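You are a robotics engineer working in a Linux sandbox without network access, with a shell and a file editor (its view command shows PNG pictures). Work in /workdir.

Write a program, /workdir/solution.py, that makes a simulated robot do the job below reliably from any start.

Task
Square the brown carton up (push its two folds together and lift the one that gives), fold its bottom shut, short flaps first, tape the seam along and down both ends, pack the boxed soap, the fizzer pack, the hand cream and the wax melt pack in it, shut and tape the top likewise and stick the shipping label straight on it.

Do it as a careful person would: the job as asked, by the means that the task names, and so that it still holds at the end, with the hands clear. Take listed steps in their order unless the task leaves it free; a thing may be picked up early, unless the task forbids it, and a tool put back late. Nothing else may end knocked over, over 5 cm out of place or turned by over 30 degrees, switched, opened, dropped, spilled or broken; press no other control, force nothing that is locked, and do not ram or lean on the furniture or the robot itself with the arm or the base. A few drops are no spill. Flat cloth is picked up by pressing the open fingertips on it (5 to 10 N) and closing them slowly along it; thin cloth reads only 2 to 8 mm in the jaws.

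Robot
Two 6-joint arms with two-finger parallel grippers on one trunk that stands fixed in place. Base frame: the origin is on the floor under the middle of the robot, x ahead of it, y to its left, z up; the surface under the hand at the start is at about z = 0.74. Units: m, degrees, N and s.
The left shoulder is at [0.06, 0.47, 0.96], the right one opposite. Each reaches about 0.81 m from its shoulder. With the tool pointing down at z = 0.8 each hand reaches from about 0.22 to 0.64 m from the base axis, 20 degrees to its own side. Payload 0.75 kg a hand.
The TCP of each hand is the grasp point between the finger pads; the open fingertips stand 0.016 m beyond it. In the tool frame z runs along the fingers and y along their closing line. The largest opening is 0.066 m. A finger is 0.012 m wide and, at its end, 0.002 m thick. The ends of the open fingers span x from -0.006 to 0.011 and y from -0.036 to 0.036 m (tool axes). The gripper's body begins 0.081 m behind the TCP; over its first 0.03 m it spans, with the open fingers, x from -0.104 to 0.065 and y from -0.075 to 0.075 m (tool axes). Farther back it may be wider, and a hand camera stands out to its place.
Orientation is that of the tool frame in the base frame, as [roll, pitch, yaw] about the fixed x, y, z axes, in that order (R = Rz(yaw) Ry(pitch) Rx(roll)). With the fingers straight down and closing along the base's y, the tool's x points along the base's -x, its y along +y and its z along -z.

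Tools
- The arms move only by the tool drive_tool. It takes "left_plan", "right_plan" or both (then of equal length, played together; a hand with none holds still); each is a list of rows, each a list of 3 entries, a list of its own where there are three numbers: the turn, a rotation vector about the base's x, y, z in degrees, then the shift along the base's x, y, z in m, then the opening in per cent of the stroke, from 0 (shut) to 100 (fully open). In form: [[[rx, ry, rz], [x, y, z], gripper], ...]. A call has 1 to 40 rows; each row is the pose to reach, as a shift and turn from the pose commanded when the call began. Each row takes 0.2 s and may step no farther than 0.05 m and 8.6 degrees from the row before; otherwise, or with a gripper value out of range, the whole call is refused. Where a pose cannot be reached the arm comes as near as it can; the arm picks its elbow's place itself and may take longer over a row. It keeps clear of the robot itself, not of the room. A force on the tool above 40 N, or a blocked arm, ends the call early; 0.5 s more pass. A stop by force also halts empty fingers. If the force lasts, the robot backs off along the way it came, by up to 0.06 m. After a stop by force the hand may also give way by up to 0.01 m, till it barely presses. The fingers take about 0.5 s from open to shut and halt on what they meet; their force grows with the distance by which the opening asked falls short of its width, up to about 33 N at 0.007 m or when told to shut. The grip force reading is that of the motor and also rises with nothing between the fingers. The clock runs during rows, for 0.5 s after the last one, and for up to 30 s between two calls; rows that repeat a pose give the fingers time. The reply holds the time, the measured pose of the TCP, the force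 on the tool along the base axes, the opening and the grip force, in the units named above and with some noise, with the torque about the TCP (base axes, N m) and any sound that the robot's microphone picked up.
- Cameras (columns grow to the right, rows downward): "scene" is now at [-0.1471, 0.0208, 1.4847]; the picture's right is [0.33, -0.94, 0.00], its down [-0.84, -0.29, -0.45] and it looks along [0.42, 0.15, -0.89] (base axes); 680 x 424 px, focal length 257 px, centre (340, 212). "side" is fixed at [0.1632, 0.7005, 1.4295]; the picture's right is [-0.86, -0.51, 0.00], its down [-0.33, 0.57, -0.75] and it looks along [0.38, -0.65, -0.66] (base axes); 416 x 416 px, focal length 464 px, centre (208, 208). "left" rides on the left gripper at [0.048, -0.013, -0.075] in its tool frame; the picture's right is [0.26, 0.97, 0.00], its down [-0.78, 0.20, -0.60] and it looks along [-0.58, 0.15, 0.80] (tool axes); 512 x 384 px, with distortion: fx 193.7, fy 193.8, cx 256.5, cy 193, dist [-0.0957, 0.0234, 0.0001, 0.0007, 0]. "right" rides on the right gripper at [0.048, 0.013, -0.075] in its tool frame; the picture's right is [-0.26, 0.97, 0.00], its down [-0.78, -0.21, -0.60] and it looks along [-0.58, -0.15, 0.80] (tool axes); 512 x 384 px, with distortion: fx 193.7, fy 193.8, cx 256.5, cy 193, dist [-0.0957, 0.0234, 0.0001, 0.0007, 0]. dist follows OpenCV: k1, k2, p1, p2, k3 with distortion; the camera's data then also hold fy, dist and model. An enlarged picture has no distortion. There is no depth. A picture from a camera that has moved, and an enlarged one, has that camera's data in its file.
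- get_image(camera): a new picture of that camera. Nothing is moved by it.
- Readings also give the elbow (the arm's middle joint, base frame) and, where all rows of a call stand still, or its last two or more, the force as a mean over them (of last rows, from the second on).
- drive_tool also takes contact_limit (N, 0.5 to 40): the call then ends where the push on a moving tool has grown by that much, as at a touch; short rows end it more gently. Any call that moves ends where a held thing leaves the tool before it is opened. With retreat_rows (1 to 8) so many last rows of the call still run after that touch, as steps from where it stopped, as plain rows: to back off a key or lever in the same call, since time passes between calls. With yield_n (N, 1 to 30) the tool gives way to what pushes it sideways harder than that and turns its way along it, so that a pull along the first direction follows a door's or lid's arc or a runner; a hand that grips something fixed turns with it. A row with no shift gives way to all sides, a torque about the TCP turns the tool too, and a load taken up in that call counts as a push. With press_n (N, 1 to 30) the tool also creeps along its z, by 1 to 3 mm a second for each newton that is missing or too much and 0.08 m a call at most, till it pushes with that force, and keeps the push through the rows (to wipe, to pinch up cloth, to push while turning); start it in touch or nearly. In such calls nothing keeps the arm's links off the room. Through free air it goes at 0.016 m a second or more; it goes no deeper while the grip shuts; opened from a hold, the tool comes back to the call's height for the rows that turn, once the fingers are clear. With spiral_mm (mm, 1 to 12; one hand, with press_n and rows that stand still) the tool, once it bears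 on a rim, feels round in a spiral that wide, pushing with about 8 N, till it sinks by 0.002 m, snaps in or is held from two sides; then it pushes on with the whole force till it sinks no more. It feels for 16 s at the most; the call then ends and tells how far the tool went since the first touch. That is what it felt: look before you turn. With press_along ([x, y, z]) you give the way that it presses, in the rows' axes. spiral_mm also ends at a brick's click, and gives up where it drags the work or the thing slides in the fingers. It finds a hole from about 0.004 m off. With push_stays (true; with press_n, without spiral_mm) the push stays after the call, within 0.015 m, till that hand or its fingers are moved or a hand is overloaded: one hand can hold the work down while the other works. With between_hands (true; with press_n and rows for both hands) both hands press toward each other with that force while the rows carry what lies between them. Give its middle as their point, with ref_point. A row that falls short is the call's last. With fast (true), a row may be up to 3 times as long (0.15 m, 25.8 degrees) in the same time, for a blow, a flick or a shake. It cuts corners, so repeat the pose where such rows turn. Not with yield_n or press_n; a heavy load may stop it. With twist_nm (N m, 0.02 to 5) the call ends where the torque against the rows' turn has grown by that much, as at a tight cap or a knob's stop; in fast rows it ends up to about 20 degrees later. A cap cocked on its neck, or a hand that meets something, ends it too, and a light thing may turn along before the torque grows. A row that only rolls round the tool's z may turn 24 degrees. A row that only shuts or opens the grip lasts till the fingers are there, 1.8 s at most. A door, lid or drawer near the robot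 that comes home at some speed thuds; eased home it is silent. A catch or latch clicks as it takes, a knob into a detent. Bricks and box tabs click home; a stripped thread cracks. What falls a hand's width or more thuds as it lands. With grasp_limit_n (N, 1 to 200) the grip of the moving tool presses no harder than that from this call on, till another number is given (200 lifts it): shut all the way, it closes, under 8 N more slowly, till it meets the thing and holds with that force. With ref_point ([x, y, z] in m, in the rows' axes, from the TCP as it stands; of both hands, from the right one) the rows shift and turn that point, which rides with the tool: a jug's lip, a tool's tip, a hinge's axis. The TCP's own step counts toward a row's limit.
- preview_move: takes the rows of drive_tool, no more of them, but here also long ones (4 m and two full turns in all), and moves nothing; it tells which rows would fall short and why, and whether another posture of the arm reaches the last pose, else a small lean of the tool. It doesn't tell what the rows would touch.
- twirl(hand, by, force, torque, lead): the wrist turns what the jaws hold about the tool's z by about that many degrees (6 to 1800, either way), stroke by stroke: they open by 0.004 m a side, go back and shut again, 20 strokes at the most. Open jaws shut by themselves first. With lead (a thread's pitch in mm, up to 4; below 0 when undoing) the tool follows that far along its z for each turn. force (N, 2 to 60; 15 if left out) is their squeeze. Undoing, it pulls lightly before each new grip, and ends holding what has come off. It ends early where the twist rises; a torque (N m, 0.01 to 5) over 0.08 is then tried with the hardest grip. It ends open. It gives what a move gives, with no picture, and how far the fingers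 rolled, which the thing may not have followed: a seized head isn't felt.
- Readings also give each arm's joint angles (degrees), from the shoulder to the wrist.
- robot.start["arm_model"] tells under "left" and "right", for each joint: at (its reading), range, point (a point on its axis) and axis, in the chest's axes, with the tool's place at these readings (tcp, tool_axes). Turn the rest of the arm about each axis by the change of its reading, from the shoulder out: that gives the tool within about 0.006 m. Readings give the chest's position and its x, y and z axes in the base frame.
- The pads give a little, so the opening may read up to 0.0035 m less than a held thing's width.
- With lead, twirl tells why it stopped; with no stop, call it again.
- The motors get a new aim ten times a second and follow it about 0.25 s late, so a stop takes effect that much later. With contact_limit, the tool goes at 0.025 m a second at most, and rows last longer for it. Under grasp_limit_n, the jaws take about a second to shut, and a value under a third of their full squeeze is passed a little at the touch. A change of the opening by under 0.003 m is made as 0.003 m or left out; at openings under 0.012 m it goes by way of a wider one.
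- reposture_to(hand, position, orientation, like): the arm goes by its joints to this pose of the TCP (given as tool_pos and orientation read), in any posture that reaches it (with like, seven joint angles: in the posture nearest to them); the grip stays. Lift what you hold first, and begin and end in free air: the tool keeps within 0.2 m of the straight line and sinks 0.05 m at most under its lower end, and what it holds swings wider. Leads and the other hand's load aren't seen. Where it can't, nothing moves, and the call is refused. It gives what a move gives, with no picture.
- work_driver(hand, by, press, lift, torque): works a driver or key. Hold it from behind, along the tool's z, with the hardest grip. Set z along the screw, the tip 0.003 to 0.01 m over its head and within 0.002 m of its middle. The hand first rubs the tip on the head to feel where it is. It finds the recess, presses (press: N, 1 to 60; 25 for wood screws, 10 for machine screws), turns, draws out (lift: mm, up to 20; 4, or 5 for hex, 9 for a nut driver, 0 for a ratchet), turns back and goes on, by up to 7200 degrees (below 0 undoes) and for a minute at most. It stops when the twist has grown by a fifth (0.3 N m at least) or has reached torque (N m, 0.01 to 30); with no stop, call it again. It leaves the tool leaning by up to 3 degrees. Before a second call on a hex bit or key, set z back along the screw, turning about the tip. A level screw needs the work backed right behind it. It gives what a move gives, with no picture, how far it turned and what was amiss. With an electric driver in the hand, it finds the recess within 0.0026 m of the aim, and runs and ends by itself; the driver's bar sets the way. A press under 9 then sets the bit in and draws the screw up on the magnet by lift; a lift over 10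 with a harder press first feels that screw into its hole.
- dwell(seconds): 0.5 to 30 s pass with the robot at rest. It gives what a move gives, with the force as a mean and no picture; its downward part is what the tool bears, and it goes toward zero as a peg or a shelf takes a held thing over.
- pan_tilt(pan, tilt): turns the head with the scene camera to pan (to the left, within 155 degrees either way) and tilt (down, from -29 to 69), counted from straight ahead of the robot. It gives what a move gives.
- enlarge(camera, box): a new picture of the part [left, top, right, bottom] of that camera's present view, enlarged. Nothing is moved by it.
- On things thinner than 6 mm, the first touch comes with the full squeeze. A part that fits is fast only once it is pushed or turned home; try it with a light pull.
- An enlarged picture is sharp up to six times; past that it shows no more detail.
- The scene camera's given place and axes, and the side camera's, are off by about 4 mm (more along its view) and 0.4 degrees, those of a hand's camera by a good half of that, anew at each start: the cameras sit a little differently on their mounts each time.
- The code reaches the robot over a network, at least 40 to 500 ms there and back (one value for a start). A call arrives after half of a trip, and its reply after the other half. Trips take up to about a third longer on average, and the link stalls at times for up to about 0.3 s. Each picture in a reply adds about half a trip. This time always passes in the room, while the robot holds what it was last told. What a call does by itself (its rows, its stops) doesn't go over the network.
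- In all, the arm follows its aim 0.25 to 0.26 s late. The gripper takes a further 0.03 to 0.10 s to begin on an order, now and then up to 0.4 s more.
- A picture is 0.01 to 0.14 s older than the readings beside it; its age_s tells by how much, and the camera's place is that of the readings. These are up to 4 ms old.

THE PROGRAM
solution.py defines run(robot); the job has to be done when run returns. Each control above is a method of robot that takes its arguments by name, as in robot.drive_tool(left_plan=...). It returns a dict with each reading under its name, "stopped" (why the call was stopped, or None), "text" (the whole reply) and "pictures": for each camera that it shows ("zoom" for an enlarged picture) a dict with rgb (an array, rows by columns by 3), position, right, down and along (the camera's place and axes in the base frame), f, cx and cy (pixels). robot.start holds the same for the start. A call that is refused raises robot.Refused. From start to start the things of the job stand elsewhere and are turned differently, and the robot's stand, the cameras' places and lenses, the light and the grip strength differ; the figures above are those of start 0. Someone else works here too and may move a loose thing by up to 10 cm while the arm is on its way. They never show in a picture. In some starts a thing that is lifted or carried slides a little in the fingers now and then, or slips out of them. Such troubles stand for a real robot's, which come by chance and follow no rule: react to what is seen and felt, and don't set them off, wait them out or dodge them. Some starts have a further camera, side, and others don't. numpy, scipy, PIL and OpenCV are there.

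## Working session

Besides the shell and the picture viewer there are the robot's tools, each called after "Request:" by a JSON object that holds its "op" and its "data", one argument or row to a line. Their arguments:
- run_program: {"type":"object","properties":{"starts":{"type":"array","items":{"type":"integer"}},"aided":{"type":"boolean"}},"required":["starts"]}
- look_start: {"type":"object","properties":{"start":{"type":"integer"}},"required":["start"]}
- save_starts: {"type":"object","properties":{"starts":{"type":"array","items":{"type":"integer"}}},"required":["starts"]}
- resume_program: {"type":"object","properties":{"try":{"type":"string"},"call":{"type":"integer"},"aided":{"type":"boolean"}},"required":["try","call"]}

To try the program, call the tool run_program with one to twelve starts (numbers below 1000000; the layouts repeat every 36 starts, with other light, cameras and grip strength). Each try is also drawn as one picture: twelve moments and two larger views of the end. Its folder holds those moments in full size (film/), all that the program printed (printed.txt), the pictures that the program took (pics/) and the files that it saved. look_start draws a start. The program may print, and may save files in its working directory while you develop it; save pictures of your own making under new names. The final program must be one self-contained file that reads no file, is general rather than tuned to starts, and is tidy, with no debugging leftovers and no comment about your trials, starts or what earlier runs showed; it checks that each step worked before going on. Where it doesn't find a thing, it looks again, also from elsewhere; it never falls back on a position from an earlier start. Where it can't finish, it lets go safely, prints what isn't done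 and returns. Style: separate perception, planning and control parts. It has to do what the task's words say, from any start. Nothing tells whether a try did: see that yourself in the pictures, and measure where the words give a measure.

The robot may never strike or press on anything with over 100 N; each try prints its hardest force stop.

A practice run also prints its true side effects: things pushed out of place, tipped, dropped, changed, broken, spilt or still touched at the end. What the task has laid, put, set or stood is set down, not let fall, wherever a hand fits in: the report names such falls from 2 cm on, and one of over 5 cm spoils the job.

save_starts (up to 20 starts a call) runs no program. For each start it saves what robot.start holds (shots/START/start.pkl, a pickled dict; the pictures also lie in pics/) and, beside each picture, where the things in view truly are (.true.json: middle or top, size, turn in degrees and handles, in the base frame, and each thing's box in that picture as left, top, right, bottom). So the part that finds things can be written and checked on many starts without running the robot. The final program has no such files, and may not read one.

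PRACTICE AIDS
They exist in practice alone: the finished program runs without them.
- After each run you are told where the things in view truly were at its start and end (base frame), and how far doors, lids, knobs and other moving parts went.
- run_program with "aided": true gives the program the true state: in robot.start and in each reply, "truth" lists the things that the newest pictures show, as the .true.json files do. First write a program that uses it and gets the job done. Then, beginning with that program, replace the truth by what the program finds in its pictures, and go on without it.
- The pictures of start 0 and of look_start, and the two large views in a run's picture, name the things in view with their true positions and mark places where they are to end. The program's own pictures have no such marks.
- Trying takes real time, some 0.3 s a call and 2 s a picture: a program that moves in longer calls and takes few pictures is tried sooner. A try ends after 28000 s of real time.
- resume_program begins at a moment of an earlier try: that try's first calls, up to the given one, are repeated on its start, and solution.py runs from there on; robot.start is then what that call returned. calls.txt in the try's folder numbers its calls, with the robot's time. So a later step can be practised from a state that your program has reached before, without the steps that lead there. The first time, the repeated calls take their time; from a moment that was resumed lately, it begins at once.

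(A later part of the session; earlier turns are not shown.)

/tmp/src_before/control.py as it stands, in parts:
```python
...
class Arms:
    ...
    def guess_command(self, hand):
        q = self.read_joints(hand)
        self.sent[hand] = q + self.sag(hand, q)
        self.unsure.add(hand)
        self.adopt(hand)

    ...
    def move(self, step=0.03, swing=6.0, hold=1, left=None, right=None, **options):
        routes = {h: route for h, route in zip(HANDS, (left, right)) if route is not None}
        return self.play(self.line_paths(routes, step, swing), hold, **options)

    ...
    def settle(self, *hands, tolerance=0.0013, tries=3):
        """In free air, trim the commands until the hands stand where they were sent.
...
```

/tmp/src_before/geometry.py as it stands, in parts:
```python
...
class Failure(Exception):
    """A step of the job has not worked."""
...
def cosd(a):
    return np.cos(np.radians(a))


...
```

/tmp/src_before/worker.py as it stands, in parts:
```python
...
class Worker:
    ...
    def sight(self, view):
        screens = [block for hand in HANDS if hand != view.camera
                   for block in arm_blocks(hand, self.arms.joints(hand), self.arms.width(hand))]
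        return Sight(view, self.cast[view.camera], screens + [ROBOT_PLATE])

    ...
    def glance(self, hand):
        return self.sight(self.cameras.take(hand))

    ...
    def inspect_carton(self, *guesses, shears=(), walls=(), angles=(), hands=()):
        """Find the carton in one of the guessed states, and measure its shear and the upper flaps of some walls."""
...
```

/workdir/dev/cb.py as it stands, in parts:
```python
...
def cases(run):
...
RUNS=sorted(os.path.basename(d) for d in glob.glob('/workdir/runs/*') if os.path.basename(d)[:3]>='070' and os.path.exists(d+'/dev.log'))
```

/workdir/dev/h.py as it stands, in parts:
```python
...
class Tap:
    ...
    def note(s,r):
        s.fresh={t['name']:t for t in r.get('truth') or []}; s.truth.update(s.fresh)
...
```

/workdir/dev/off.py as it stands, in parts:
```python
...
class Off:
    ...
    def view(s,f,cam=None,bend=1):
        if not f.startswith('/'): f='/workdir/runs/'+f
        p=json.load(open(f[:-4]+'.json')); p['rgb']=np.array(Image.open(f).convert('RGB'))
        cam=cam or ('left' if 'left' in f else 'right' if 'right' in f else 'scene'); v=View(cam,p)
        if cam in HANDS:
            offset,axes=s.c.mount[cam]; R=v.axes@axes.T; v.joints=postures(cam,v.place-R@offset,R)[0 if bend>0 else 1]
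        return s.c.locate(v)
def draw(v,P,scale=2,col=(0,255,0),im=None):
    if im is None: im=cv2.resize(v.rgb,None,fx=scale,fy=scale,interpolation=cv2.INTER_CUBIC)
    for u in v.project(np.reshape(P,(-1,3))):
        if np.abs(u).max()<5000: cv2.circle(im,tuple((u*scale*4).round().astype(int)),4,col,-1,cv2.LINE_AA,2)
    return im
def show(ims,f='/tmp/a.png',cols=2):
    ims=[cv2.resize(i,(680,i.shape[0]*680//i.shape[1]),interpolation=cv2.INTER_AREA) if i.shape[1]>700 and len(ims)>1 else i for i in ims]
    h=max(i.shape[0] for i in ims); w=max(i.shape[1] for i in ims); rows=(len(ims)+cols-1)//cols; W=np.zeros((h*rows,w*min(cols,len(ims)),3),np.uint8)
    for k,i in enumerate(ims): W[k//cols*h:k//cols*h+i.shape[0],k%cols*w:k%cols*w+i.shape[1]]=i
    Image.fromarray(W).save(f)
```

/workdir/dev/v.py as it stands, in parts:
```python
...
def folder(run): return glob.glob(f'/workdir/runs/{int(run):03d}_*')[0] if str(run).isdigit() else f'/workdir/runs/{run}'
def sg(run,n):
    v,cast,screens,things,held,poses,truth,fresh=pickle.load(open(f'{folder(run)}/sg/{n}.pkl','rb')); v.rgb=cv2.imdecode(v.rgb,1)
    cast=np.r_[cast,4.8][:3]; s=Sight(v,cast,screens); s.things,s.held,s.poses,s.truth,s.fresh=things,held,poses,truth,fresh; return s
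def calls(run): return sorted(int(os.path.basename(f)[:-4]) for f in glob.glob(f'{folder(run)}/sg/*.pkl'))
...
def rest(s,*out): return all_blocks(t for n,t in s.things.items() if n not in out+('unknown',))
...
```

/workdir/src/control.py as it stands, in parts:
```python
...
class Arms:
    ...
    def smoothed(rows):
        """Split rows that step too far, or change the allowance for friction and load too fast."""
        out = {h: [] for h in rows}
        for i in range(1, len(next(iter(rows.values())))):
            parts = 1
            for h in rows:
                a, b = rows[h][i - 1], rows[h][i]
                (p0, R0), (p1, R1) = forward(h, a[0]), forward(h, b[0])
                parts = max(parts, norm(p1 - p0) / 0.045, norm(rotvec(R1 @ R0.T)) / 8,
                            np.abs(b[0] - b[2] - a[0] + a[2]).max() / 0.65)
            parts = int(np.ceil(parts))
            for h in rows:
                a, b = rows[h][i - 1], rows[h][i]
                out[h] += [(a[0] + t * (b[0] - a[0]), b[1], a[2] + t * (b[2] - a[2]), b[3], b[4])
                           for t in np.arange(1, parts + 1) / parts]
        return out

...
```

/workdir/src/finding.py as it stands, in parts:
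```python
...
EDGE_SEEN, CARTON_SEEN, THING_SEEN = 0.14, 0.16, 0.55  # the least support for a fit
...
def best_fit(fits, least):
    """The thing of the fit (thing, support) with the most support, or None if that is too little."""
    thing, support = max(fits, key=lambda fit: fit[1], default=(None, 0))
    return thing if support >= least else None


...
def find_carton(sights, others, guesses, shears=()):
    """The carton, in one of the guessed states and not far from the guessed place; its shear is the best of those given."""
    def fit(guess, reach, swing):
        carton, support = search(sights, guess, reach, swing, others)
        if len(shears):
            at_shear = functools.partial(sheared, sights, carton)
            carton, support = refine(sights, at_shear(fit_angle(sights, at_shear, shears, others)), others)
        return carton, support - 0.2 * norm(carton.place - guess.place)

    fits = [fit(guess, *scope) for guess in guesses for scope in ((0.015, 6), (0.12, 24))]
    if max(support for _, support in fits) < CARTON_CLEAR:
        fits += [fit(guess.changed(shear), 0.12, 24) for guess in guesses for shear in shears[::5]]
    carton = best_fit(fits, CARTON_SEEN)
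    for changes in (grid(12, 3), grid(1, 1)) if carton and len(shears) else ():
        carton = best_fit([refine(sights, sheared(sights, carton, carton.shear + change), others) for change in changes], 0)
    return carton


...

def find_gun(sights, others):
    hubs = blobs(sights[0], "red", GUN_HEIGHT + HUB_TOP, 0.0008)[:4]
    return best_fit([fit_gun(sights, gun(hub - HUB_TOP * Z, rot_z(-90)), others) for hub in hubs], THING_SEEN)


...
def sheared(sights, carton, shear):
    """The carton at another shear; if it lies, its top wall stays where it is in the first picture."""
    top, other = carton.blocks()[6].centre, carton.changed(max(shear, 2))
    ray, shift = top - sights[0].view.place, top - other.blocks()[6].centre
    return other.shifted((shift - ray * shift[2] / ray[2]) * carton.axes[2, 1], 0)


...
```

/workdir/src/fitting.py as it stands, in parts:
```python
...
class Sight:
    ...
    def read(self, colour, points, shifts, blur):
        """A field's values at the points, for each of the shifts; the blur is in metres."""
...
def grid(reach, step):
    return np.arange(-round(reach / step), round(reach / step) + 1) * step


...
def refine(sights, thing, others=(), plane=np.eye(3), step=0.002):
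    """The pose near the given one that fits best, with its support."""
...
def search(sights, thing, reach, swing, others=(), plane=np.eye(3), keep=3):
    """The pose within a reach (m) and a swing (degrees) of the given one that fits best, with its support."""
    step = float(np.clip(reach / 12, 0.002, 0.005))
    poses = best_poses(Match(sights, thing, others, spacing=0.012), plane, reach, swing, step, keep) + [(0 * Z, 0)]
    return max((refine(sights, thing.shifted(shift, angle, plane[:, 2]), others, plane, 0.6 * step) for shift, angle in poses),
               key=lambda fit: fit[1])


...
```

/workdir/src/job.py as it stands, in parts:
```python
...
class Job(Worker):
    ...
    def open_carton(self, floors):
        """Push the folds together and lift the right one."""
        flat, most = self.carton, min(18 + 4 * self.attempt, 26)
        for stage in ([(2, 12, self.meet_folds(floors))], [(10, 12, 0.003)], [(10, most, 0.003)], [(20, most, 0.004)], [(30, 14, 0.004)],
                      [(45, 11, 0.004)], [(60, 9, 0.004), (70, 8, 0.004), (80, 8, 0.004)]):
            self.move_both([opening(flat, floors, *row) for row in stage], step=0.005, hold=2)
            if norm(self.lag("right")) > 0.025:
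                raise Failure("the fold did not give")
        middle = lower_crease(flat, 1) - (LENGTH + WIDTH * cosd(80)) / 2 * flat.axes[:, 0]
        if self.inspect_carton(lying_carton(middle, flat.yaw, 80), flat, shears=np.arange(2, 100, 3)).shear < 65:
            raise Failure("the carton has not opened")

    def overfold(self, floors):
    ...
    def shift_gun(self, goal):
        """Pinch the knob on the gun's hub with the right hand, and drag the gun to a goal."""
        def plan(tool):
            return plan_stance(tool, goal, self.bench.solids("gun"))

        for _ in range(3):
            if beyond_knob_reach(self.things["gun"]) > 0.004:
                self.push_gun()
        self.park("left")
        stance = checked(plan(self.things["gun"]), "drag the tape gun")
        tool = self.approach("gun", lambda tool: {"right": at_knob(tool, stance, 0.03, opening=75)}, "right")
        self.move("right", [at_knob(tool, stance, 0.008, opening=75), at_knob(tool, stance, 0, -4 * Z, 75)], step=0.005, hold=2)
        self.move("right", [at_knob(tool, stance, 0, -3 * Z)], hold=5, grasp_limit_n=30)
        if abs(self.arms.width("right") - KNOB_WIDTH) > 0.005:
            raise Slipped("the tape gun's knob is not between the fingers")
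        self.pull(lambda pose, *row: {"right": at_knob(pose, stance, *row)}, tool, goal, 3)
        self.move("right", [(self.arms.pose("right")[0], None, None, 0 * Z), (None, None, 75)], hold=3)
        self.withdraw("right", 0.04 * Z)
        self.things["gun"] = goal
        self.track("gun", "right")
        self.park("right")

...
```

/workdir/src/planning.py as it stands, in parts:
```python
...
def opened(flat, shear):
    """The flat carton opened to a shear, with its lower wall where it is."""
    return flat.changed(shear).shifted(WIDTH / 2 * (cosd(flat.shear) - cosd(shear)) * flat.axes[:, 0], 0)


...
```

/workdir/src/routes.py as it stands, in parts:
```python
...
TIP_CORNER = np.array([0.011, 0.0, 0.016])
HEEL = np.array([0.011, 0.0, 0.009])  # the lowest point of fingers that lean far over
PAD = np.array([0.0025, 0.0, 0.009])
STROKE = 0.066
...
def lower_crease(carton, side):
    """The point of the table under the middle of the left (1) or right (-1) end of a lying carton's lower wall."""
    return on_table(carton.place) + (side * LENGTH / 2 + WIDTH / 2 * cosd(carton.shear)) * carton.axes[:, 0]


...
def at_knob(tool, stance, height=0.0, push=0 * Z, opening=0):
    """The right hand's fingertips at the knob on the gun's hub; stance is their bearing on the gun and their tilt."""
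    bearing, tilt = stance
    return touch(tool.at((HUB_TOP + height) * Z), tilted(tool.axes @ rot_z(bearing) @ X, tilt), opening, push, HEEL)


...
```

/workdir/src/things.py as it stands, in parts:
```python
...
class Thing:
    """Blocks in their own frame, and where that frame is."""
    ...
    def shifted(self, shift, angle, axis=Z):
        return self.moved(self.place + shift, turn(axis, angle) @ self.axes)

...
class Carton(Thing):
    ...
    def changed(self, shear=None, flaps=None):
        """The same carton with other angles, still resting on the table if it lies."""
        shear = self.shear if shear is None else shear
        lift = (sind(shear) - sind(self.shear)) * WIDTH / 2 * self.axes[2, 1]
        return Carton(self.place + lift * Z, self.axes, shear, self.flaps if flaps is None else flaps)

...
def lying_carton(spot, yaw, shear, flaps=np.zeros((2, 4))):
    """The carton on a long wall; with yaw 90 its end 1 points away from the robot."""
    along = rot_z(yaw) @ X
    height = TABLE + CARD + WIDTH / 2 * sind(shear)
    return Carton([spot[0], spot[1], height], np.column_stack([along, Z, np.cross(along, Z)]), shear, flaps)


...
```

```bash
cd /workdir && dev/p <<'E'
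sub('control','''                for h in rows:
                    self.guess_command(h)
                return False
''','''                for h in HANDS if self.reply["stopped"] else rows:
                    self.guess_command(h)
                self.unsure.update(HANDS)
                return False
''')
sub('finding','''    for changes in (grid(12, 3), grid(1, 1)) if carton and len(shears) else ():
''','''    for changes in (grid(30, 3), grid(1, 1)) if carton and len(shears) else ():
''')
sub('finding','''        carton = best_fit([refine(sights, sheared(sights, carton, carton.shear + change), others) for change in changes], 0)
''','''        near = sorted(set(np.clip(carton.shear + changes, shears[0], shears[-1])))
        carton = best_fit([refine(sights, sheared(sights, carton, shear), others) for shear in near], 0)
''')
sub('finding','''def find_gun(sights, others):
''','''def roll_offset(sight, tool):
    """How far from its known place a hand's camera sees the gun's roll, going by its size instead of its height."""
    roll, ray = Thing(ROLL, tool.place, tool.axes), tool.place - sight.view.place
    found = best_fit([refine([sight], roll.shifted(ray * rise / ray[2], 0)) for rise in grid(0.009, 0.0015)], THING_SEEN)
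    return found.place - tool.place if found else 0 * Z


def find_gun(sights, others):
''')
sub('routes','''HEEL = np.array([0.011, 0.0, 0.009])  # the lowest point of fingers that lean far over
''','')
sub('routes','opening, push, HEEL)','opening, push, TIP_CORNER)')
sub('job','''        self.move("right", [at_knob(tool, stance, 0.008, opening=75), at_knob(tool, stance, 0, -4 * Z, 75)], step=0.005, hold=2)
''','''        offset = roll_offset(self.glance("right"), tool)
        self.robot.say("roll offset", offset * 1000)
        tool = tool.shifted(offset, 0)
        self.move("right", [at_knob(tool, stance, 0.01, opening=75)], step=0.007)
        self.settle("right")
        self.move("right", [at_knob(tool, stance, 0, -4 * Z, 75)], step=0.005, hold=2)
''')
sub('job','''stance, *row)}, tool, goal, 3)''','''stance, *row)}, tool, goal.shifted(offset, 0), 3)''')
sub('job','''        middle = lower_crease(flat, 1) - (LENGTH + WIDTH * cosd(80)) / 2 * flat.axes[:, 0]
        if self.inspect_carton(lying_carton(middle, flat.yaw, 80), flat, shears=np.arange(2, 100, 3)).shear < 65:
            raise Failure("the carton has not opened")
''','''        seen = self.inspect_carton(opened(flat, 80), flat, shears=np.arange(2, 100, 3))
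        if seen.shear < 65:
            raise Failure("the carton has not opened")
        left = seen.axes[:, 0]
        self.things["carton"] = seen.shifted((lower_crease(flat, 1) - lower_crease(seen, 1)) @ left * left, 0)
''')
from planning import *
f=lying_carton((.35,.02),92,2); m=lower_crease(f, 1) - (LENGTH + WIDTH * cosd(80)) / 2 * f.axes[:, 0]
print(fmt(opened(f,80)),fmt(lying_carton(m,f.yaw,80)))
note("100: 4,10 ok; 9 knob pinch (z error at far reach -> roll_offset from hand camera, window -10..+1mm); 12: shear misfit -> force stop -> right hand desync (stop resets BOTH commands)")
E
dev/p <<'E'
import sys,time
from cb import *
from finding import *
n=0
for R in RUNS[-22:]:
    for c in cases(R):
        if c['kind']=='seek' and c['tshear'] and c['tshear']>20 and c['tilt']<10 and c['wall'][2]<.76 and c['n']<160:
            s=sg(R,c['n']) if c['n'] in calls(R) else None
            if s is None: continue
            t0=time.time(); g=lying_carton(c['place'],c['yaw'],c['shear'])
            r=find_carton([s],rest(s,'carton'),[g.changed(85)],np.arange(20,125,3))
            print(R,c['n'],'true',c['tshear'],'old',c['shear'],'new',r and r.shear,'%.1fs'%(time.time()-t0))
E
```

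```text
(0.348,0.082,0.817 y92.0) sh80 fl[0, 0, 0, 0] (0.348,0.082,0.817 y92.0) sh80 fl[0, 0, 0, 0]
092_start6 104 true 84.0 old 88.0 new 85.0 5.2s
092_start6 114 true 90.0 old 85.0 new 90.0 5.0s
092_start8 105 true 83.0 old 80.0 new 83.0 5.2s
092_start8 115 true 89.0 old 85.0 new 90.0 5.0s
092_start9 103 true 84.0 old 80.0 new 80.0 5.0s
092_start9 113 true 90.0 old 85.0 new 89.0 5.0s
096_start0 143 true 82.0 old 80.0 new 81.0 5.1s
096_start0 153 true 89.0 old 85.0 new 88.0 5.2s
096_start3 91 true 83.0 old 2.0 new 82.0 12.8s
096_start4 93 true 83.0 old 92.0 new 82.0 3.6s
096_start5 104 true 83.0 old 92.0 new 83.0 3.9s
096_start5 114 true 89.0 old 85.0 new 88.0 4.9s
096_start6 105 true 84.0 old 92.0 new 84.0 5.1s
096_start6 115 true 89.0 old 85.0 new 89.0 5.1s
096_start8 105 true 83.0 old 80.0 new 83.0 5.1s
096_start8 115 true 89.0 old 85.0 new 89.0 4.6s
097_start0 104 true 82.0 old 82.0 new 82.0 4.7s
097_start0 114 true 89.0 old 89.0 new 89.0 4.6s
097_start3 89 true 82.0 old 82.0 new 82.0 4.5s
097_start3 99 true 89.0 old 89.0 new 90.0 4.5s
097_start4 93 true 83.0 old 82.0 new 82.0 4.3s
097_start4 103 true 89.0 old 89.0 new 89.0 4.5s
097_start5 103 true 82.0 old 82.0 new 82.0 4.5s
097_start5 113 true 88.0 old 88.0 new 88.0 4.7s
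100_start10 104 true 83.0 old 82.0 new 82.0 4.4s
100_start10 114 true 89.0 old 89.0 new 89.0 4.7s
100_start12 91 true 83.0 old 94.0 new 94.0 4.6s
100_start12 141 true 75.0 old 81.0 new 80.0 14.6s
100_start12 151 true 64.0 old 74.0 new 63.0 4.7s
100_start4 94 true 83.0 old 84.0 new 84.0 4.5s
100_start4 104 true 89.0 old 89.0 new 89.0 4.7s
100_start9 92 true 84.0 old 83.0 new 78.0 4.7s
100_start9 102 true 89.0 old 89.0 new 89.0 5.0s
```

Request:
{"op": "run_program", "data": {
  "starts": [9,12,13,14],
  "aided": true
}}

```text
start 9: the program ran to its end; ended at 1700 s after 566 calls; force stops 0; side effects: none; picture: runs/101_start9/film.png
truly, at the start (base frame, m): brown carton middle [0.416, 0.23, 0.742], turned -79.0 degrees; boxed soap middle [0.674, 0.38, 0.763], turned -98.0 degrees; brown carton inside top [0.372, 0.222, 0.818], turned -79.0 degrees; fizzer pack middle [0.66, 0.277, 0.767], turned -98.0 degrees; hand cream middle [0.755, 0.367, 0.764], turned -98.0 degrees; wax melt pack middle [0.739, 0.263, 0.761], turned -98.0 degrees; shipping label middle [0.42, -0.164, 0.815], turned -83.0 degrees; brown carton back bottom flap middle [0.356, 0.067, 0.751], turned to 0.0 degrees (shut 90.0, open 0.0); brown carton back wall middle [0.444, 0.083, 0.751], turned to 178.0 degrees (shut 90.0, open 0.0); brown carton front bottom flap middle [0.328, 0.214, 0.742], turned to 0.0 degrees (shut 90.0, open 0.0); brown carton left bottom flap middle [0.326, 0.249, 0.748], turned to 0.0 degrees (shut 90.0, open 0.0); label feeder middle [0.446, -0.161, 0.777], turned -83.0 degrees; brown carton back top flap middle [0.531, 0.1, 0.751], turned to 0.0 degrees (shut 90.0, open 0.0); brown carton left wall middle [0.409, 0.265, 0.748], turned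 to 2.0 degrees (shut 90.0, open 0.0); brown carton left top flap middle [0.492, 0.281, 0.748], turned to 0.0 degrees (shut 90.0, open 0.0); brown carton front top flap middle [0.503, 0.247, 0.742], turned to 0.0 degrees (shut 90.0, open 0.0)
truly, at the end (base frame, m): brown carton middle [0.432, 0.076, 0.792], turned -126.0 degrees; boxed soap middle [0.372, 0.068, 0.762], turned 55.0 degrees; brown carton inside top [0.371, 0.122, 0.748], turned -126.0 degrees; fizzer pack middle [0.333, 0.14, 0.765], turned -124.0 degrees; hand cream middle [0.427, 0.139, 0.763], turned -125.0 degrees; wax melt pack middle [0.388, 0.194, 0.76], turned 58.0 degrees; shipping label middle [0.394, 0.087, 0.845], turned -36.0 degrees; pink rosette middle [0.588, 0.574, 0.786], turned -90.0 degrees; hat box price card middle [0.662, 0.57, 0.783], turned -90.0 degrees
truly, parts that move: brown carton back bottom flap turns from 90 (shut) to 0 (open) degrees: 0 at the start, -7.7 to 90.3 on the way, 90 at the end; brown carton back wall turns from 90 (shut) to 0 (open) degrees: 178 at the start, 45 to 178 on the way, 88.3 at the end; brown carton front bottom flap turns from 90 (shut) to 0 (open) degrees: 0 at the start, 0 to 90.3 on the way, 90 at the end; brown carton left bottom flap turns from 90 (shut) to 0 (open) degrees: 0 at the start, 0 to 148.8 on the way, 89.7 at the end; brown carton back top flap turns from 90 (shut) to 0 (open) degrees: 0 at the start, -108.3 to 90.3 on the way, 90.2 at the end; brown carton left wall turns from 90 (shut) to 0 (open) degrees: 2 at the start, 2 to 135 on the way, 91.7 at the end; brown carton left top flap turns from 90 (shut) to 0 (open) degrees: 0 at the start, -0.9 to 141.6 on the way, 90 at the end; brown carton front top flap turns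 from 90 (shut) to 0 (open) degrees: 0 at the start, -110 to 90.3 on the way, 90.3 at the end
done 566

start 12: the program ran to its end; ended at 1383 s after 466 calls; force stops 0; side effects: none; picture: runs/101_start12/film.png
truly, at the start (base frame, m): boxed soap middle [0.495, 0.26, 0.763], turned -2.0 degrees; brown carton inside top [0.411, 0.099, 0.818], turned -112.0 degrees; fizzer pack middle [0.598, 0.257, 0.767], turned -2.0 degrees; hand cream middle [0.499, 0.342, 0.764], turned -2.0 degrees; wax melt pack middle [0.604, 0.337, 0.761], turned -2.0 degrees; shipping label middle [0.344, -0.288, 0.815], turned -92.0 degrees; brown carton back bottom flap middle [0.315, -0.024, 0.751], turned to 0.0 degrees (shut 90.0, open 0.0); brown carton right bottom flap middle [0.306, -0.058, 0.744], turned to -0.0 degrees (shut 90.0, open 0.0); brown carton back wall middle [0.398, -0.057, 0.751], turned to 178.0 degrees (shut 90.0, open 0.0); brown carton right wall middle [0.385, -0.09, 0.744], turned to 2.0 degrees (shut 90.0, open 0.0); brown carton front bottom flap middle [0.37, 0.115, 0.742], turned to 0.0 degrees (shut 90.0, open 0.0); brown carton left bottom flap middle [0.387, 0.147, 0.748], turned to 0.0 degrees (shut 90.0, open 0.0); brown carton back top flap middle [0.48, -0.089, 0.751], turned to 0.0 degrees (shut 90.0, open 0.0); brown carton right top flap middle [0.464, -0.121, 0.744], turned to -0.0 degrees (shut 90.0, open 0.0); brown carton left wall middle [0.466, 0.115, 0.748], turned to 2.0 degrees (shut 90.0, open 0.0); brown carton front top flap middle [0.535, 0.05, 0.742], turned to 0.0 degrees (shut 90.0, open 0.0)
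truly, at the end (base frame, m): brown carton middle [0.39, -0.009, 0.792], turned -132.0 degrees; boxed soap middle [0.324, -0.008, 0.762], turned -131.0 degrees; brown carton inside top [0.333, 0.042, 0.748], turned -132.0 degrees; fizzer pack middle [0.295, 0.06, 0.765], turned -132.0 degrees; wax melt pack middle [0.358, 0.108, 0.76], turned 46.0 degrees; shipping label middle [0.362, 0.02, 0.845], turned -42.0 degrees; pink rosette middle [0.538, 0.474, 0.786], turned -90.0 degrees; hat box price card middle [0.612, 0.47, 0.783], turned -90.0 degrees; green foam riser middle [0.618, 0.577, 0.777], turned -90.0 degrees; greeting card pick middle [0.678, 0.472, 0.805], turned -90.0 degrees; label feeder middle [0.37, -0.289, 0.777], turned -92.0 degrees
truly, parts that move: brown carton back bottom flap turns from 90 (shut) to 0 (open) degrees: 0 at the start, -6.8 to 90.3 on the way, 90 at the end; brown carton right bottom flap turns from 90 (shut) to 0 (open) degrees: -0 at the start, -0 to 142.9 on the way, 89.7 at the end; brown carton back wall turns from 90 (shut) to 0 (open) degrees: 178 at the start, 45 to 178 on the way, 88.4 at the end; brown carton right wall turns from 90 (shut) to 0 (open) degrees: 2 at the start, 2 to 135 on the way, 91.6 at the end; brown carton front bottom flap turns from 90 (shut) to 0 (open) degrees: 0 at the start, 0 to 90.3 on the way, 90 at the end; brown carton left bottom flap turns from 90 (shut) to 0 (open) degrees: 0 at the start, 0 to 148.7 on the way, 89.7 at the end; brown carton back top flap turns from 90 (shut) to 0 (open) degrees: 0 at the start, -97.4 to 90.3 on the way, 90.2 at the end; brown carton right top flap turns from 90 (shut) to 0 (open) degrees: -0 at the start, -0 to 143.4 on the way, 90 at the end
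done 466

start 13: the program ran to its end; ended at 1192 s after 409 calls; force stops 0; side effects: none; picture: runs/101_start13/film.png
truly, at the start (base frame, m): brown carton middle [0.337, 0.182, 0.742], turned -85.0 degrees; boxed soap middle [0.487, 0.388, 0.763], turned -15.0 degrees; brown carton inside top [0.293, 0.177, 0.818], turned -85.0 degrees; fizzer pack middle [0.587, 0.36, 0.767], turned -15.0 degrees; hand cream middle [0.511, 0.466, 0.764], turned -15.0 degrees; wax melt pack middle [0.611, 0.437, 0.761], turned -15.0 degrees; shipping label middle [0.413, -0.158, 0.815], turned -103.0 degrees; brown carton back bottom flap middle [0.262, 0.024, 0.751], turned to 0.0 degrees (shut 90.0, open 0.0); brown carton back wall middle [0.351, 0.032, 0.751], turned to 178.0 degrees (shut 90.0, open 0.0); brown carton back top flap middle [0.439, 0.041, 0.751], turned to 0.0 degrees (shut 90.0, open 0.0); brown carton front bottom flap middle [0.248, 0.173, 0.742], turned to 0.0 degrees (shut 90.0, open 0.0); brown carton left bottom flap middle [0.249, 0.209, 0.748], turned to 0.0 degrees (shut 90.0, open 0.0); brown carton left wall middle [0.334, 0.217, 0.748], turned to 2.0 degrees (shut 90.0, open 0.0); label feeder middle [0.439, -0.164, 0.777], turned -103.0 degrees; brown carton front top flap middle [0.425, 0.19, 0.742], turned to 0.0 degrees (shut 90.0, open 0.0); brown carton left top flap middle [0.418, 0.225, 0.748], turned to 0.0 degrees (shut 90.0, open 0.0)
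truly, at the end (base frame, m): brown carton middle [0.397, 0.004, 0.792], turned -130.0 degrees; boxed soap middle [0.334, 0.007, 0.762], turned -133.0 degrees; brown carton inside top [0.339, 0.053, 0.748], turned -130.0 degrees; fizzer pack middle [0.303, 0.08, 0.765], turned -130.0 degrees; hand cream middle [0.399, 0.071, 0.763], turned -130.0 degrees; wax melt pack middle [0.364, 0.123, 0.777], turned 54.0 degrees; shipping label middle [0.413, -0.158, 0.815], turned -103.0 degrees; pink rosette middle [0.488, 0.574, 0.786], turned -90.0 degrees; hat box price card middle [0.562, 0.57, 0.783], turned -90.0 degrees; greeting card pick middle [0.628, 0.572, 0.805], turned -90.0 degrees; green foam riser middle [0.568, 0.677, 0.777], turned -90.0 degrees; trimmings board middle [0.598, 0.635, 0.759], turned -90.0 degrees; order board middle [0.548, 0.413, 0.744], turned -15.0 degrees
truly, parts that move: brown carton back bottom flap turns from 90 (shut) to 0 (open) degrees: 0 at the start, -7.2 to 90.3 on the way, 90.1 at the end; brown carton back wall turns from 90 (shut) to 0 (open) degrees: 178 at the start, 45 to 178 on the way, 87.6 at the end; brown carton back top flap turns from 90 (shut) to 0 (open) degrees: 0 at the start, -97.4 to 1.5 on the way, -55.9 at the end; brown carton front bottom flap turns from 90 (shut) to 0 (open) degrees: 0 at the start, 0 to 90.3 on the way, 90.1 at the end; brown carton left bottom flap turns from 90 (shut) to 0 (open) degrees: 0 at the start, 0 to 145.7 on the way, 89.8 at the end; brown carton left wall turns from 90 (shut) to 0 (open) degrees: 2 at the start, 2 to 135 on the way, 92.4 at the end; brown carton front top flap turns from 90 (shut) to 0 (open) degrees: 0 at the start, -108.4 to 2 on the way, -62.2 at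 the end; brown carton left top flap turns from 90 (shut) to 0 (open) degrees: 0 at the start, -0.5 to 0.2 on the way, 0.2 at the end
Trying to tape the bottom: the tape gun's knob is not between the fingers.
Trying to pack the four things: the wax melt pack is not seen in the carton.
Trying to pack the four things: there is no room to pull the wax melt pack nearer.
Trying to pack the four things: there is no room to pull the wax melt pack nearer.
Trying to pack the four things: there is no room to pull the wax melt pack nearer.
FAILED 8 pack the four things call 409

start 14: the program ran to its end; ended at 1461 s after 502 calls; force stops 0; side effects: none; picture: runs/101_start14/film.png
truly, at the start (base frame, m): brown carton middle [0.353, 0.015, 0.742], turned -90.0 degrees; boxed soap middle [0.613, 0.178, 0.763], turned 73.0 degrees; brown carton inside top [0.308, 0.015, 0.818], turned -90.0 degrees; fizzer pack middle [0.644, 0.278, 0.767], turned 73.0 degrees; hand cream middle [0.535, 0.205, 0.764], turned 73.0 degrees; wax melt pack middle [0.568, 0.304, 0.761], turned 73.0 degrees; shipping label middle [0.333, -0.325, 0.815], turned -90.0 degrees; brown carton left wall middle [0.353, 0.05, 0.748], turned to 2.0 degrees (shut 90.0, open 0.0); brown carton left top flap middle [0.438, 0.05, 0.748], turned to 0.0 degrees (shut 90.0, open 0.0); brown carton back bottom flap middle [0.264, -0.135, 0.751], turned to 0.0 degrees (shut 90.0, open 0.0); brown carton left bottom flap middle [0.268, 0.05, 0.748], turned to 0.0 degrees (shut 90.0, open 0.0); brown carton back wall middle [0.353, -0.135, 0.751], turned to 178.0 degrees (shut 90.0, open 0.0); brown carton front bottom flap middle [0.264, 0.015, 0.742], turned to 0.0 degrees (shut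 90.0, open 0.0); brown carton front top flap middle [0.442, 0.015, 0.742], turned to 0.0 degrees (shut 90.0, open 0.0); pink rosette middle [0.488, 0.424, 0.786], turned -90.0 degrees; order board middle [0.59, 0.24, 0.744], turned 73.0 degrees
truly, at the end (base frame, m): brown carton middle [0.393, 0.006, 0.792], turned -132.0 degrees; boxed soap middle [0.331, 0.003, 0.762], turned 49.0 degrees; brown carton inside top [0.336, 0.058, 0.748], turned -132.0 degrees; fizzer pack middle [0.297, 0.084, 0.765], turned -132.0 degrees; hand cream middle [0.399, 0.067, 0.763], turned 49.0 degrees; wax melt pack middle [0.365, 0.128, 0.76], turned 47.0 degrees; shipping label middle [0.367, 0.035, 0.845], turned -42.0 degrees; pink rosette middle [0.488, 0.424, 0.786], turned -90.0 degrees; green foam riser middle [0.568, 0.527, 0.777], turned -90.0 degrees; hat box price card middle [0.562, 0.42, 0.783], turned -90.0 degrees; label feeder middle [0.359, -0.325, 0.777], turned -90.0 degrees; pink hat box middle [0.586, 0.73, 0.781], turned -90.0 degrees; greeting card pick middle [0.628, 0.422, 0.805], turned -90.0 degrees; pink soap rose middle [0.5, 0.908, 0.789], turned -90.0 degrees
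truly, parts that move: brown carton left wall turns from 90 (shut) to 0 (open) degrees: 2 at the start, 2 to 135 on the way, 91.5 at the end; brown carton left top flap turns from 90 (shut) to 0 (open) degrees: 0 at the start, 0 to 141.4 on the way, 90 at the end; brown carton back bottom flap turns from 90 (shut) to 0 (open) degrees: 0 at the start, -8 to 90.3 on the way, 90 at the end; brown carton left bottom flap turns from 90 (shut) to 0 (open) degrees: 0 at the start, 0 to 146.6 on the way, 89.7 at the end; brown carton back wall turns from 90 (shut) to 0 (open) degrees: 178 at the start, 45 to 178 on the way, 88.5 at the end; brown carton front bottom flap turns from 90 (shut) to 0 (open) degrees: 0 at the start, 0 to 90.3 on the way, 90 at the end; brown carton front top flap turns from 90 (shut) to 0 (open) degrees: 0 at the start, -111.5 to 90.3 on the way, 90.3 at the end; brown carton back top flap turns from 90 (shut) to 0 (open) degrees: 0 at the start, -97.2 to 90.3 on the way, 90.2 at the end
done 502
```

```bash
cd /workdir; dev/l 101_start13 140 200 | cut -c1-170 | head -40; echo; dev/l 101_start13 290 385 | cut -c1-200; dev/l 101_start12 280 400 | grep -E 'packed off|set down|plan put' | cut -c1-120
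```

```text
[140] lag [([ 0.001, -0.001, -0.002]), ([-0.006, 0.003, -0.001])]
[143] seek carton (0.345,0.052,0.866 y44.2) sh90 fl[90, 90, 54, 54] | true [0.29, 0.107, 0.866] y-136.0 t90 babf=53 batf=1 frbf=53 lebf=88 lew=89 ribf
[143] == 4 tape the bottom
[146] track gun 1 (0.612,-0.025,0.769 y-91.9) | true 
[146] plan take the tape gun 13 
[147] plan drag the tape gun 13 
[153] seek gun (0.612,-0.025,0.769 y-91.9) | true 
[153] track gun 1 (0.612,-0.025,0.769 y-91.9) | true 
[154] roll offset [-6.035 2.287 -1.5 ]
[160] TROUBLE Traceback (most recent call last):
[167] seek carton (0.345,0.052,0.866 y44.2) sh90 fl[90, 90, 48, 48] | true [0.29, 0.107, 0.866] y-136.0 t90
[169] track gun 32 (0.628,-0.017,0.769 y-84.8) | true 
[170] track gun 0 (0.628,-0.017,0.769 y-84.9) | true 
[170] plan take the tape gun 14 
[170] plan drag the tape gun 10 
[174] track gun 0 (0.628,-0.017,0.769 y-84.9) | true [ 0.624 -0.02 0.769] y-86.0 t0
[175] roll offset [-1.822 1.814 3. ]
[190] track gun 4 (0.583,0.028,0.769 y-84.7) | true [0.579 0.025 0.769] y-86.0 t0
[197] track gun 1 (0.582,0.028,0.769 y-84.7) | true [0.579 0.025 0.769] y-86.0 t0
[199] gun width 0.022 tilt 45

[293] track boxed soap 3 (0.487,0.389,0.763 y-15.5) | true [0.487 0.388 0.763] y-15.0 t0
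[293] plan take the boxed soap 8 
[298] pack width 0.0497
[299] plan put the boxed soap in 3 
[301] hold boxed soap 2
[302] track carton 1 (0.342,0.059,0.793 y50.3) sh92 fl[0, 0, -57, -62] | true [0.396, 0.007, 0.792] y-130.0 t90 batf=-56 frbf=90 frtf=-62 lew=92 ribf=
[302] plan put the boxed soap in 4 
[304] set down 0.0 [ 0.003 -0.005 0.005]
[305] set down 0.005 [ 0.003 -0.004 0.002]
[306] set down 0.01 [ 0.002 -0.003 -0. ]
[311] packed off [1.074 2.84 0. ]
[311] plan take the hand cream 7 
[316] track hand cream 1 (0.511,0.467,0.764 y-14.6) | true [0.511 0.466 0.764] y-15.0 t0
[316] plan take the hand cream 5 
[322] pack width 0.0349
[323] plan put the hand cream in 7 
[326] hold hand cream 3
[327] track carton 1 (0.342,0.058,0.793 y50.1) sh92 fl[0, 0, -57, -62] | true [0.396, 0.007, 0.792] y-130.0 t90 batf=-56 frbf=90 frtf=-62 lebf=90 lew=
[327] plan put the hand cream in 7 
[329] set down 0.0 [ 0.001 -0.003 0.005]
[330] set down 0.005 [-0. -0.002 0.001]
[335] packed off [ 0.609 -1.759 0. ]
[335] plan take the fizzer pack 10 
[338] track fizzer pack 2 (0.587,0.363,0.767 y-15.8) | true [0.587 0.36 0.767] y-15.0 t0
[338] plan take the fizzer pack 10 
[344] pack width 0.0413
[345] plan put the fizzer pack in 6 
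[347] hold fizzer pack 5
[348] track carton 1 (0.342,0.058,0.793 y50.3) sh92 fl[0, 0, -57, -62] | true [0.396, 0.006, 0.792] y-130.0 t90 babf=90 batf=-56 frbf=90 frtf=-62 lew=
[348] plan put the fizzer pack in 6 
[350] set down 0.0 [ 0.001 -0.006 0.006]
[351] set down 0.005 [ 0.001 -0.007 0.003]
[352] set down 0.01 [ 0.002 -0.007 -0.001]
[357] packed off [5.559 7.394 0. ]
[357] plan take the wax melt pack 7 
[360] track wax melt pack 3 (0.611,0.439,0.761 y-15.7) | true [0.611 0.437 0.761] y-15.0 t0
[360] plan take the wax melt pack 7 
[366] pack width 0.0512
[367] plan put the wax melt pack in -5 
[372] hold wax melt pack 3
[373] track carton 2 (0.343,0.056,0.793 y50.3) sh92 fl[0, 0, -57, -62] | true [0.397, 0.004, 0.792] y-130.0 t90 babf=90 batf=-56 frtf=-62 lebf=90 lew=
[373] plan put the wax melt pack in -6 
[375] set down 0.0 [-0.006 -0.002 -0.011]
[380] TROUBLE Traceback (most recent call last):
[280] plan put the boxed soap in 3 
[286] plan put the boxed soap in 4 
[288] set down 0.0 [ 0. -0.002 0.003]
[289] set down 0.005 [ 0. -0.001 -0.001]
[294] packed off [ 2.114 -0.17 0. ]
[304] plan put the wax melt pack in -1 
[309] plan put the wax melt pack in -3 
[311] set down 0.0 [-0.003 -0.002 -0.009]
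[316] packed off [1.643 1.556 0. ]
[324] plan put the fizzer pack in 5 
[330] plan put the fizzer pack in 5 
[332] set down 0.0 [ 0.002 -0.003 0. ]
[337] packed off [3.175 8.612 0. ]
```

```bash
cd /workdir && W=200 dev/t 101_start13 345 380 | cut -d'|' -f1; dev/p <<'E'
R='101_start13'
print([c for c in calls(R) if 345<c<385])
ims=[]
for n in (356,357,372,379,380,373):
    if n in calls(R):
        s=sg(R,n); ims.append(draw(s.view,np.zeros((1,3))))
show(ims,cols=2)
E
```

```text
[345] L p[578.7,366.2,832.5] lag[-1.2,-0.8,3.7] push[0,0,0] F[0,0,-4] w41 
[346] L p[331.2,66.9,997.2] lag[-0.6,0.2,0.4] push[0,0,0] F[-4,7,-3] w41 
[349] L p[318.0,78.7,823.6] lag[-0.4,-3.3,1.3] push[0,0,0] F[1,0,0] w41 
[350] L p[316.3,81.6,788.7] lag[1.2,-6.2,6.2] push[0,0,-5] F[0,1,4] w41 
[351] L p[316.1,82.4,786.4] lag[1.4,-7.0,3.5] push[0,0,-5] F[-2,4,7] w41 
[352] L p[315.5,82.3,785.5] lag[2.0,-6.9,-0.5] push[0,0,-5] F[-4,8,15] w41 
[353] L p[316.1,80.8,785.2] lag[1.5,-5.4,0.3] push[0,0,-1] F[3,0,6] w41 
[354] L p[316.8,79.9,784.8] lag[0.8,-4.5,0.6] push[0,0,0] F[-1,3,1] w54 
[355] L p[333.4,69.6,993.0] lag[0.1,-0.4,1.9] push[0,0,0] F[-6,7,-2] w54 
[358] L p[602.2,440.5,816.2] lag[1.3,-0.9,-1.9] push[0,0,0] F[1,0,2] w66 
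[361] L p[602.4,441.4,797.1] lag[1.1,-0.1,-0.8] push[0,0,0] F[1,-1,1] w66 
[362] L p[601.9,440.0,793.0] lag[1.5,1.4,3.3] push[0,0,0] F[2,-2,0] w66 
[363] L p[603.3,441.0,798.2] lag[0.1,0.4,-1.9] push[0,0,0] F[0,0,0] w66 
[364] L p[603.3,442.4,796.0] lag[0.2,-1.0,0.3] push[0,0,0] F[-4,1,1] w66 
[365] L p[605.1,442.8,775.9] lag[-1.7,-1.5,-1.6] push[0,0,0] F[0,0,2] w66 
[366] L p[604.5,442.1,774.4] lag[-1.1,-0.8,-0.1] push[0,0,0] F[1,0,5] w51 
[367] L p[602.6,442.0,821.8] lag[0.8,-0.6,2.5] push[0,0,0] F[0,0,-4] w51 
[368] L p[349.8,83.6,982.1] lag[0.6,0.3,1.2] push[0,0,0] F[-3,6,-2] w51 
[369] L p[349.9,83.3,984.7] lag[0.4,0.6,-1.4] push[0,0,0] F[-4,7,-3] w51 
[370] L p[350.1,84.4,980.6] lag[0.2,-0.5,2.7] push[0,0,0] F[-1,3,-2] w51 
[371] L p[350.9,83.1,984.5] lag[-0.6,0.8,-1.2] push[0,0,0] F[0,0,0] w51 
[374] L p[360.4,109.2,816.7] lag[1.1,1.6,-1.9] push[0,0,0] F[0,0,1] w51 
[375] L p[367.5,112.7,795.4] lag[-6.0,-2.0,-10.5] push[0,0,-5] F[-2,3,16] w51 
[376] L p[363.5,112.1,797.5] lag[-2.0,-1.4,-2.0] push[0,0,-1] F[-2,1,-2] w51 
[377] L p[364.4,111.2,799.3] lag[-2.9,-0.5,-3.8] push[0,0,0] F[-1,1,-1] w64 
[378] L p[350.9,84.0,986.4] lag[0.9,-2.0,-1.5] push[0,0,0] F[-4,7,-3] w64 
[347, 348, 356, 357, 359, 360, 372, 373, 379, 380]
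```

View /tmp/a.png

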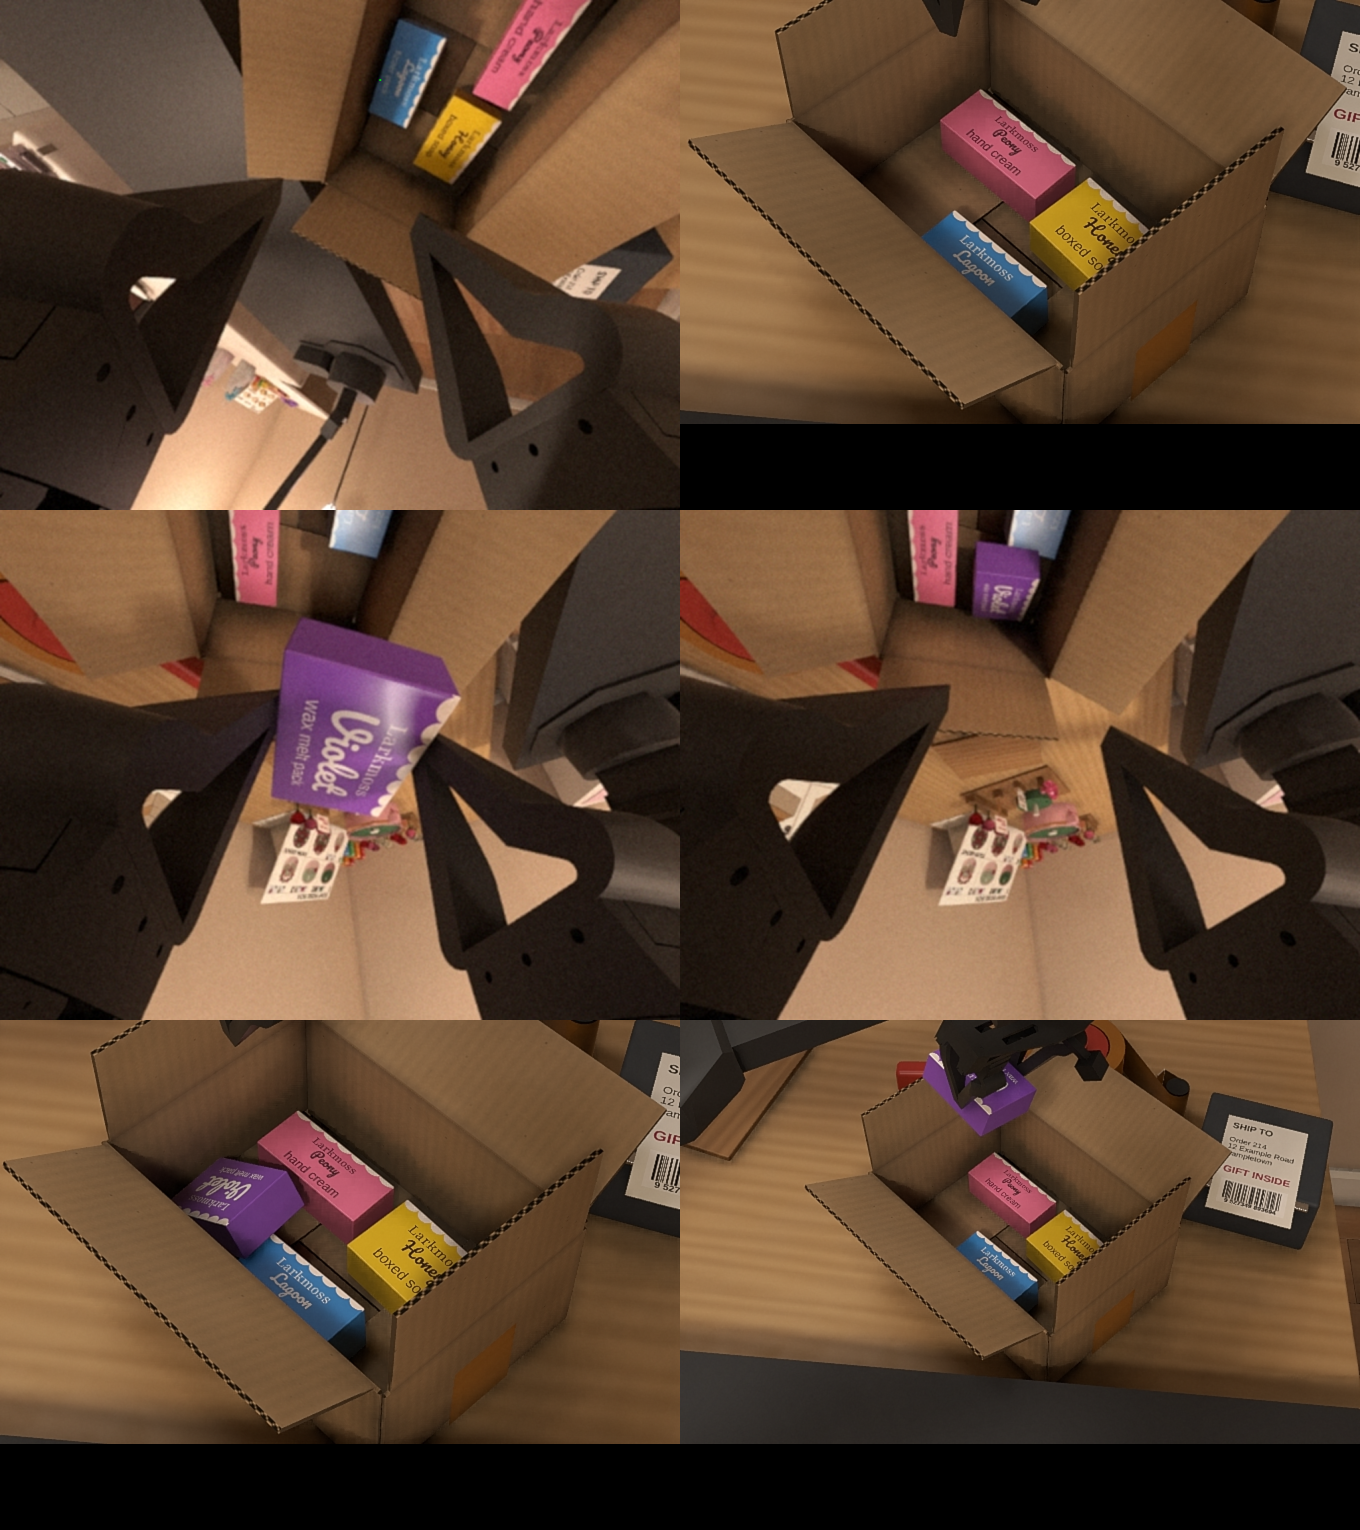

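```bash
cd /workdir && dev/p <<'E'
import re
from cb import RUNS
rows={}
for R in RUNS:
    if R[:3]<'093': continue
    L=open(folder(R)+'/dev.log').read().split('\n'); name=None
    for l in L:
        m=re.search(r'plan put the (.*) in (-?\d+)',l)
        if m: name,mg,sd=m[1],int(m[2]),[]
        m=re.search(r'set down (\S+) \[(.*)\]',l)
        if m and name: sd.append((float(m[1]),[round(float(x)*1000) for x in m[2].split()]))
        m=re.search(r'packed off \[(.*)\]',l)
        if m: rows.setdefault(name,[]).append(f"{R[:3]}/{R[9:]} m{mg} d{sd[-1][0]*1000:.0f} lag{sd[-1][1]} off{[round(float(x)) for x in m[1].split()][:2]}".replace(', ',','))
for k,v in rows.items(): print(k); print(' | '.join(v))
E
```

```text
boxed soap
097/0 m6 d10 lag[0,-4,2] off[3,4] | 097/3 m1 d0 lag[-1,1,-5] off[3,0] | 097/4 m7 d10 lag[1,-3,0] off[2,4] | 097/5 m4 d5 lag[1,-3,2] off[3,3] | 100/10 m4 d5 lag[2,-1,0] off[2,2] | 100/4 m3 d5 lag[3,-4,0] off[2,5] | 101/12 m4 d5 lag[0,-1,-1] off[2,0] | 101/13 m4 d10 lag[2,-3,0] off[1,3] | 101/14 m1 d5 lag[0,-2,-2] off[2,0] | 101/9 m6 d15 lag[1,-1,0] off[3,1]
fizzer pack
097/0 m6 d10 lag[3,-6,1] off[-2,9] | 097/3 m7 d5 lag[2,-1,0] off[0,5] | 097/4 m7 d10 lag[1,-5,0] off[5,8] | 097/5 m6 d5 lag[2,-4,0] off[3,5] | 100/10 m5 d0 lag[-2,-1,-1] off[0,3] | 100/4 m4 d0 lag[-1,-1,2] off[6,1] | 101/12 m5 d0 lag[2,-3,0] off[3,9] | 101/13 m6 d10 lag[2,-7,-1] off[6,7] | 101/14 m8 d0 lag[-1,0,1] off[1,2] | 101/9 m7 d10 lag[3,-3,1] off[3,5]
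hand cream
097/0 m6 d5 lag[1,-1,-2] off[-2,0] | 097/3 m6 d10 lag[4,-1,-1] off[-3,1] | 097/4 m7 d5 lag[2,-3,2] off[0,-1] | 097/5 m8 d10 lag[3,-1,-1] off[-1,1] | 100/10 m6 d5 lag[0,-2,0] off[-1,0] | 100/4 m6 d10 lag[1,-2,-1] off[-3,0] | 101/12 m6 d0 lag[3,-3,2] off[0,0] | 101/13 m7 d5 lag[0,-2,1] off[1,-2] | 101/14 m7 d5 lag[0,-1,1] off[4,-1] | 101/9 m6 d5 lag[1,-1,-2] off[-3,-1]
wax melt pack
097/0 m1 d5 lag[2,-1,-1] off[-3,5] | 097/3 m3 d5 lag[3,-2,-1] off[-2,3] | 097/4 m4 d0 lag[5,-4,2] off[-3,9] | 097/5 m-1 d0 lag[3,-3,1] off[-3,5] | 100/10 m1 d5 lag[2,-1,-1] off[-4,4] | 100/4 m2 d10 lag[3,-2,1] off[0,5] | 101/12 m-3 d0 lag[-3,-2,-9] off[2,2] | 101/14 m3 d0 lag[0,-1,0] off[3,2] | 101/9 m0 d0 lag[-6,0,-16] off[0,0]
```

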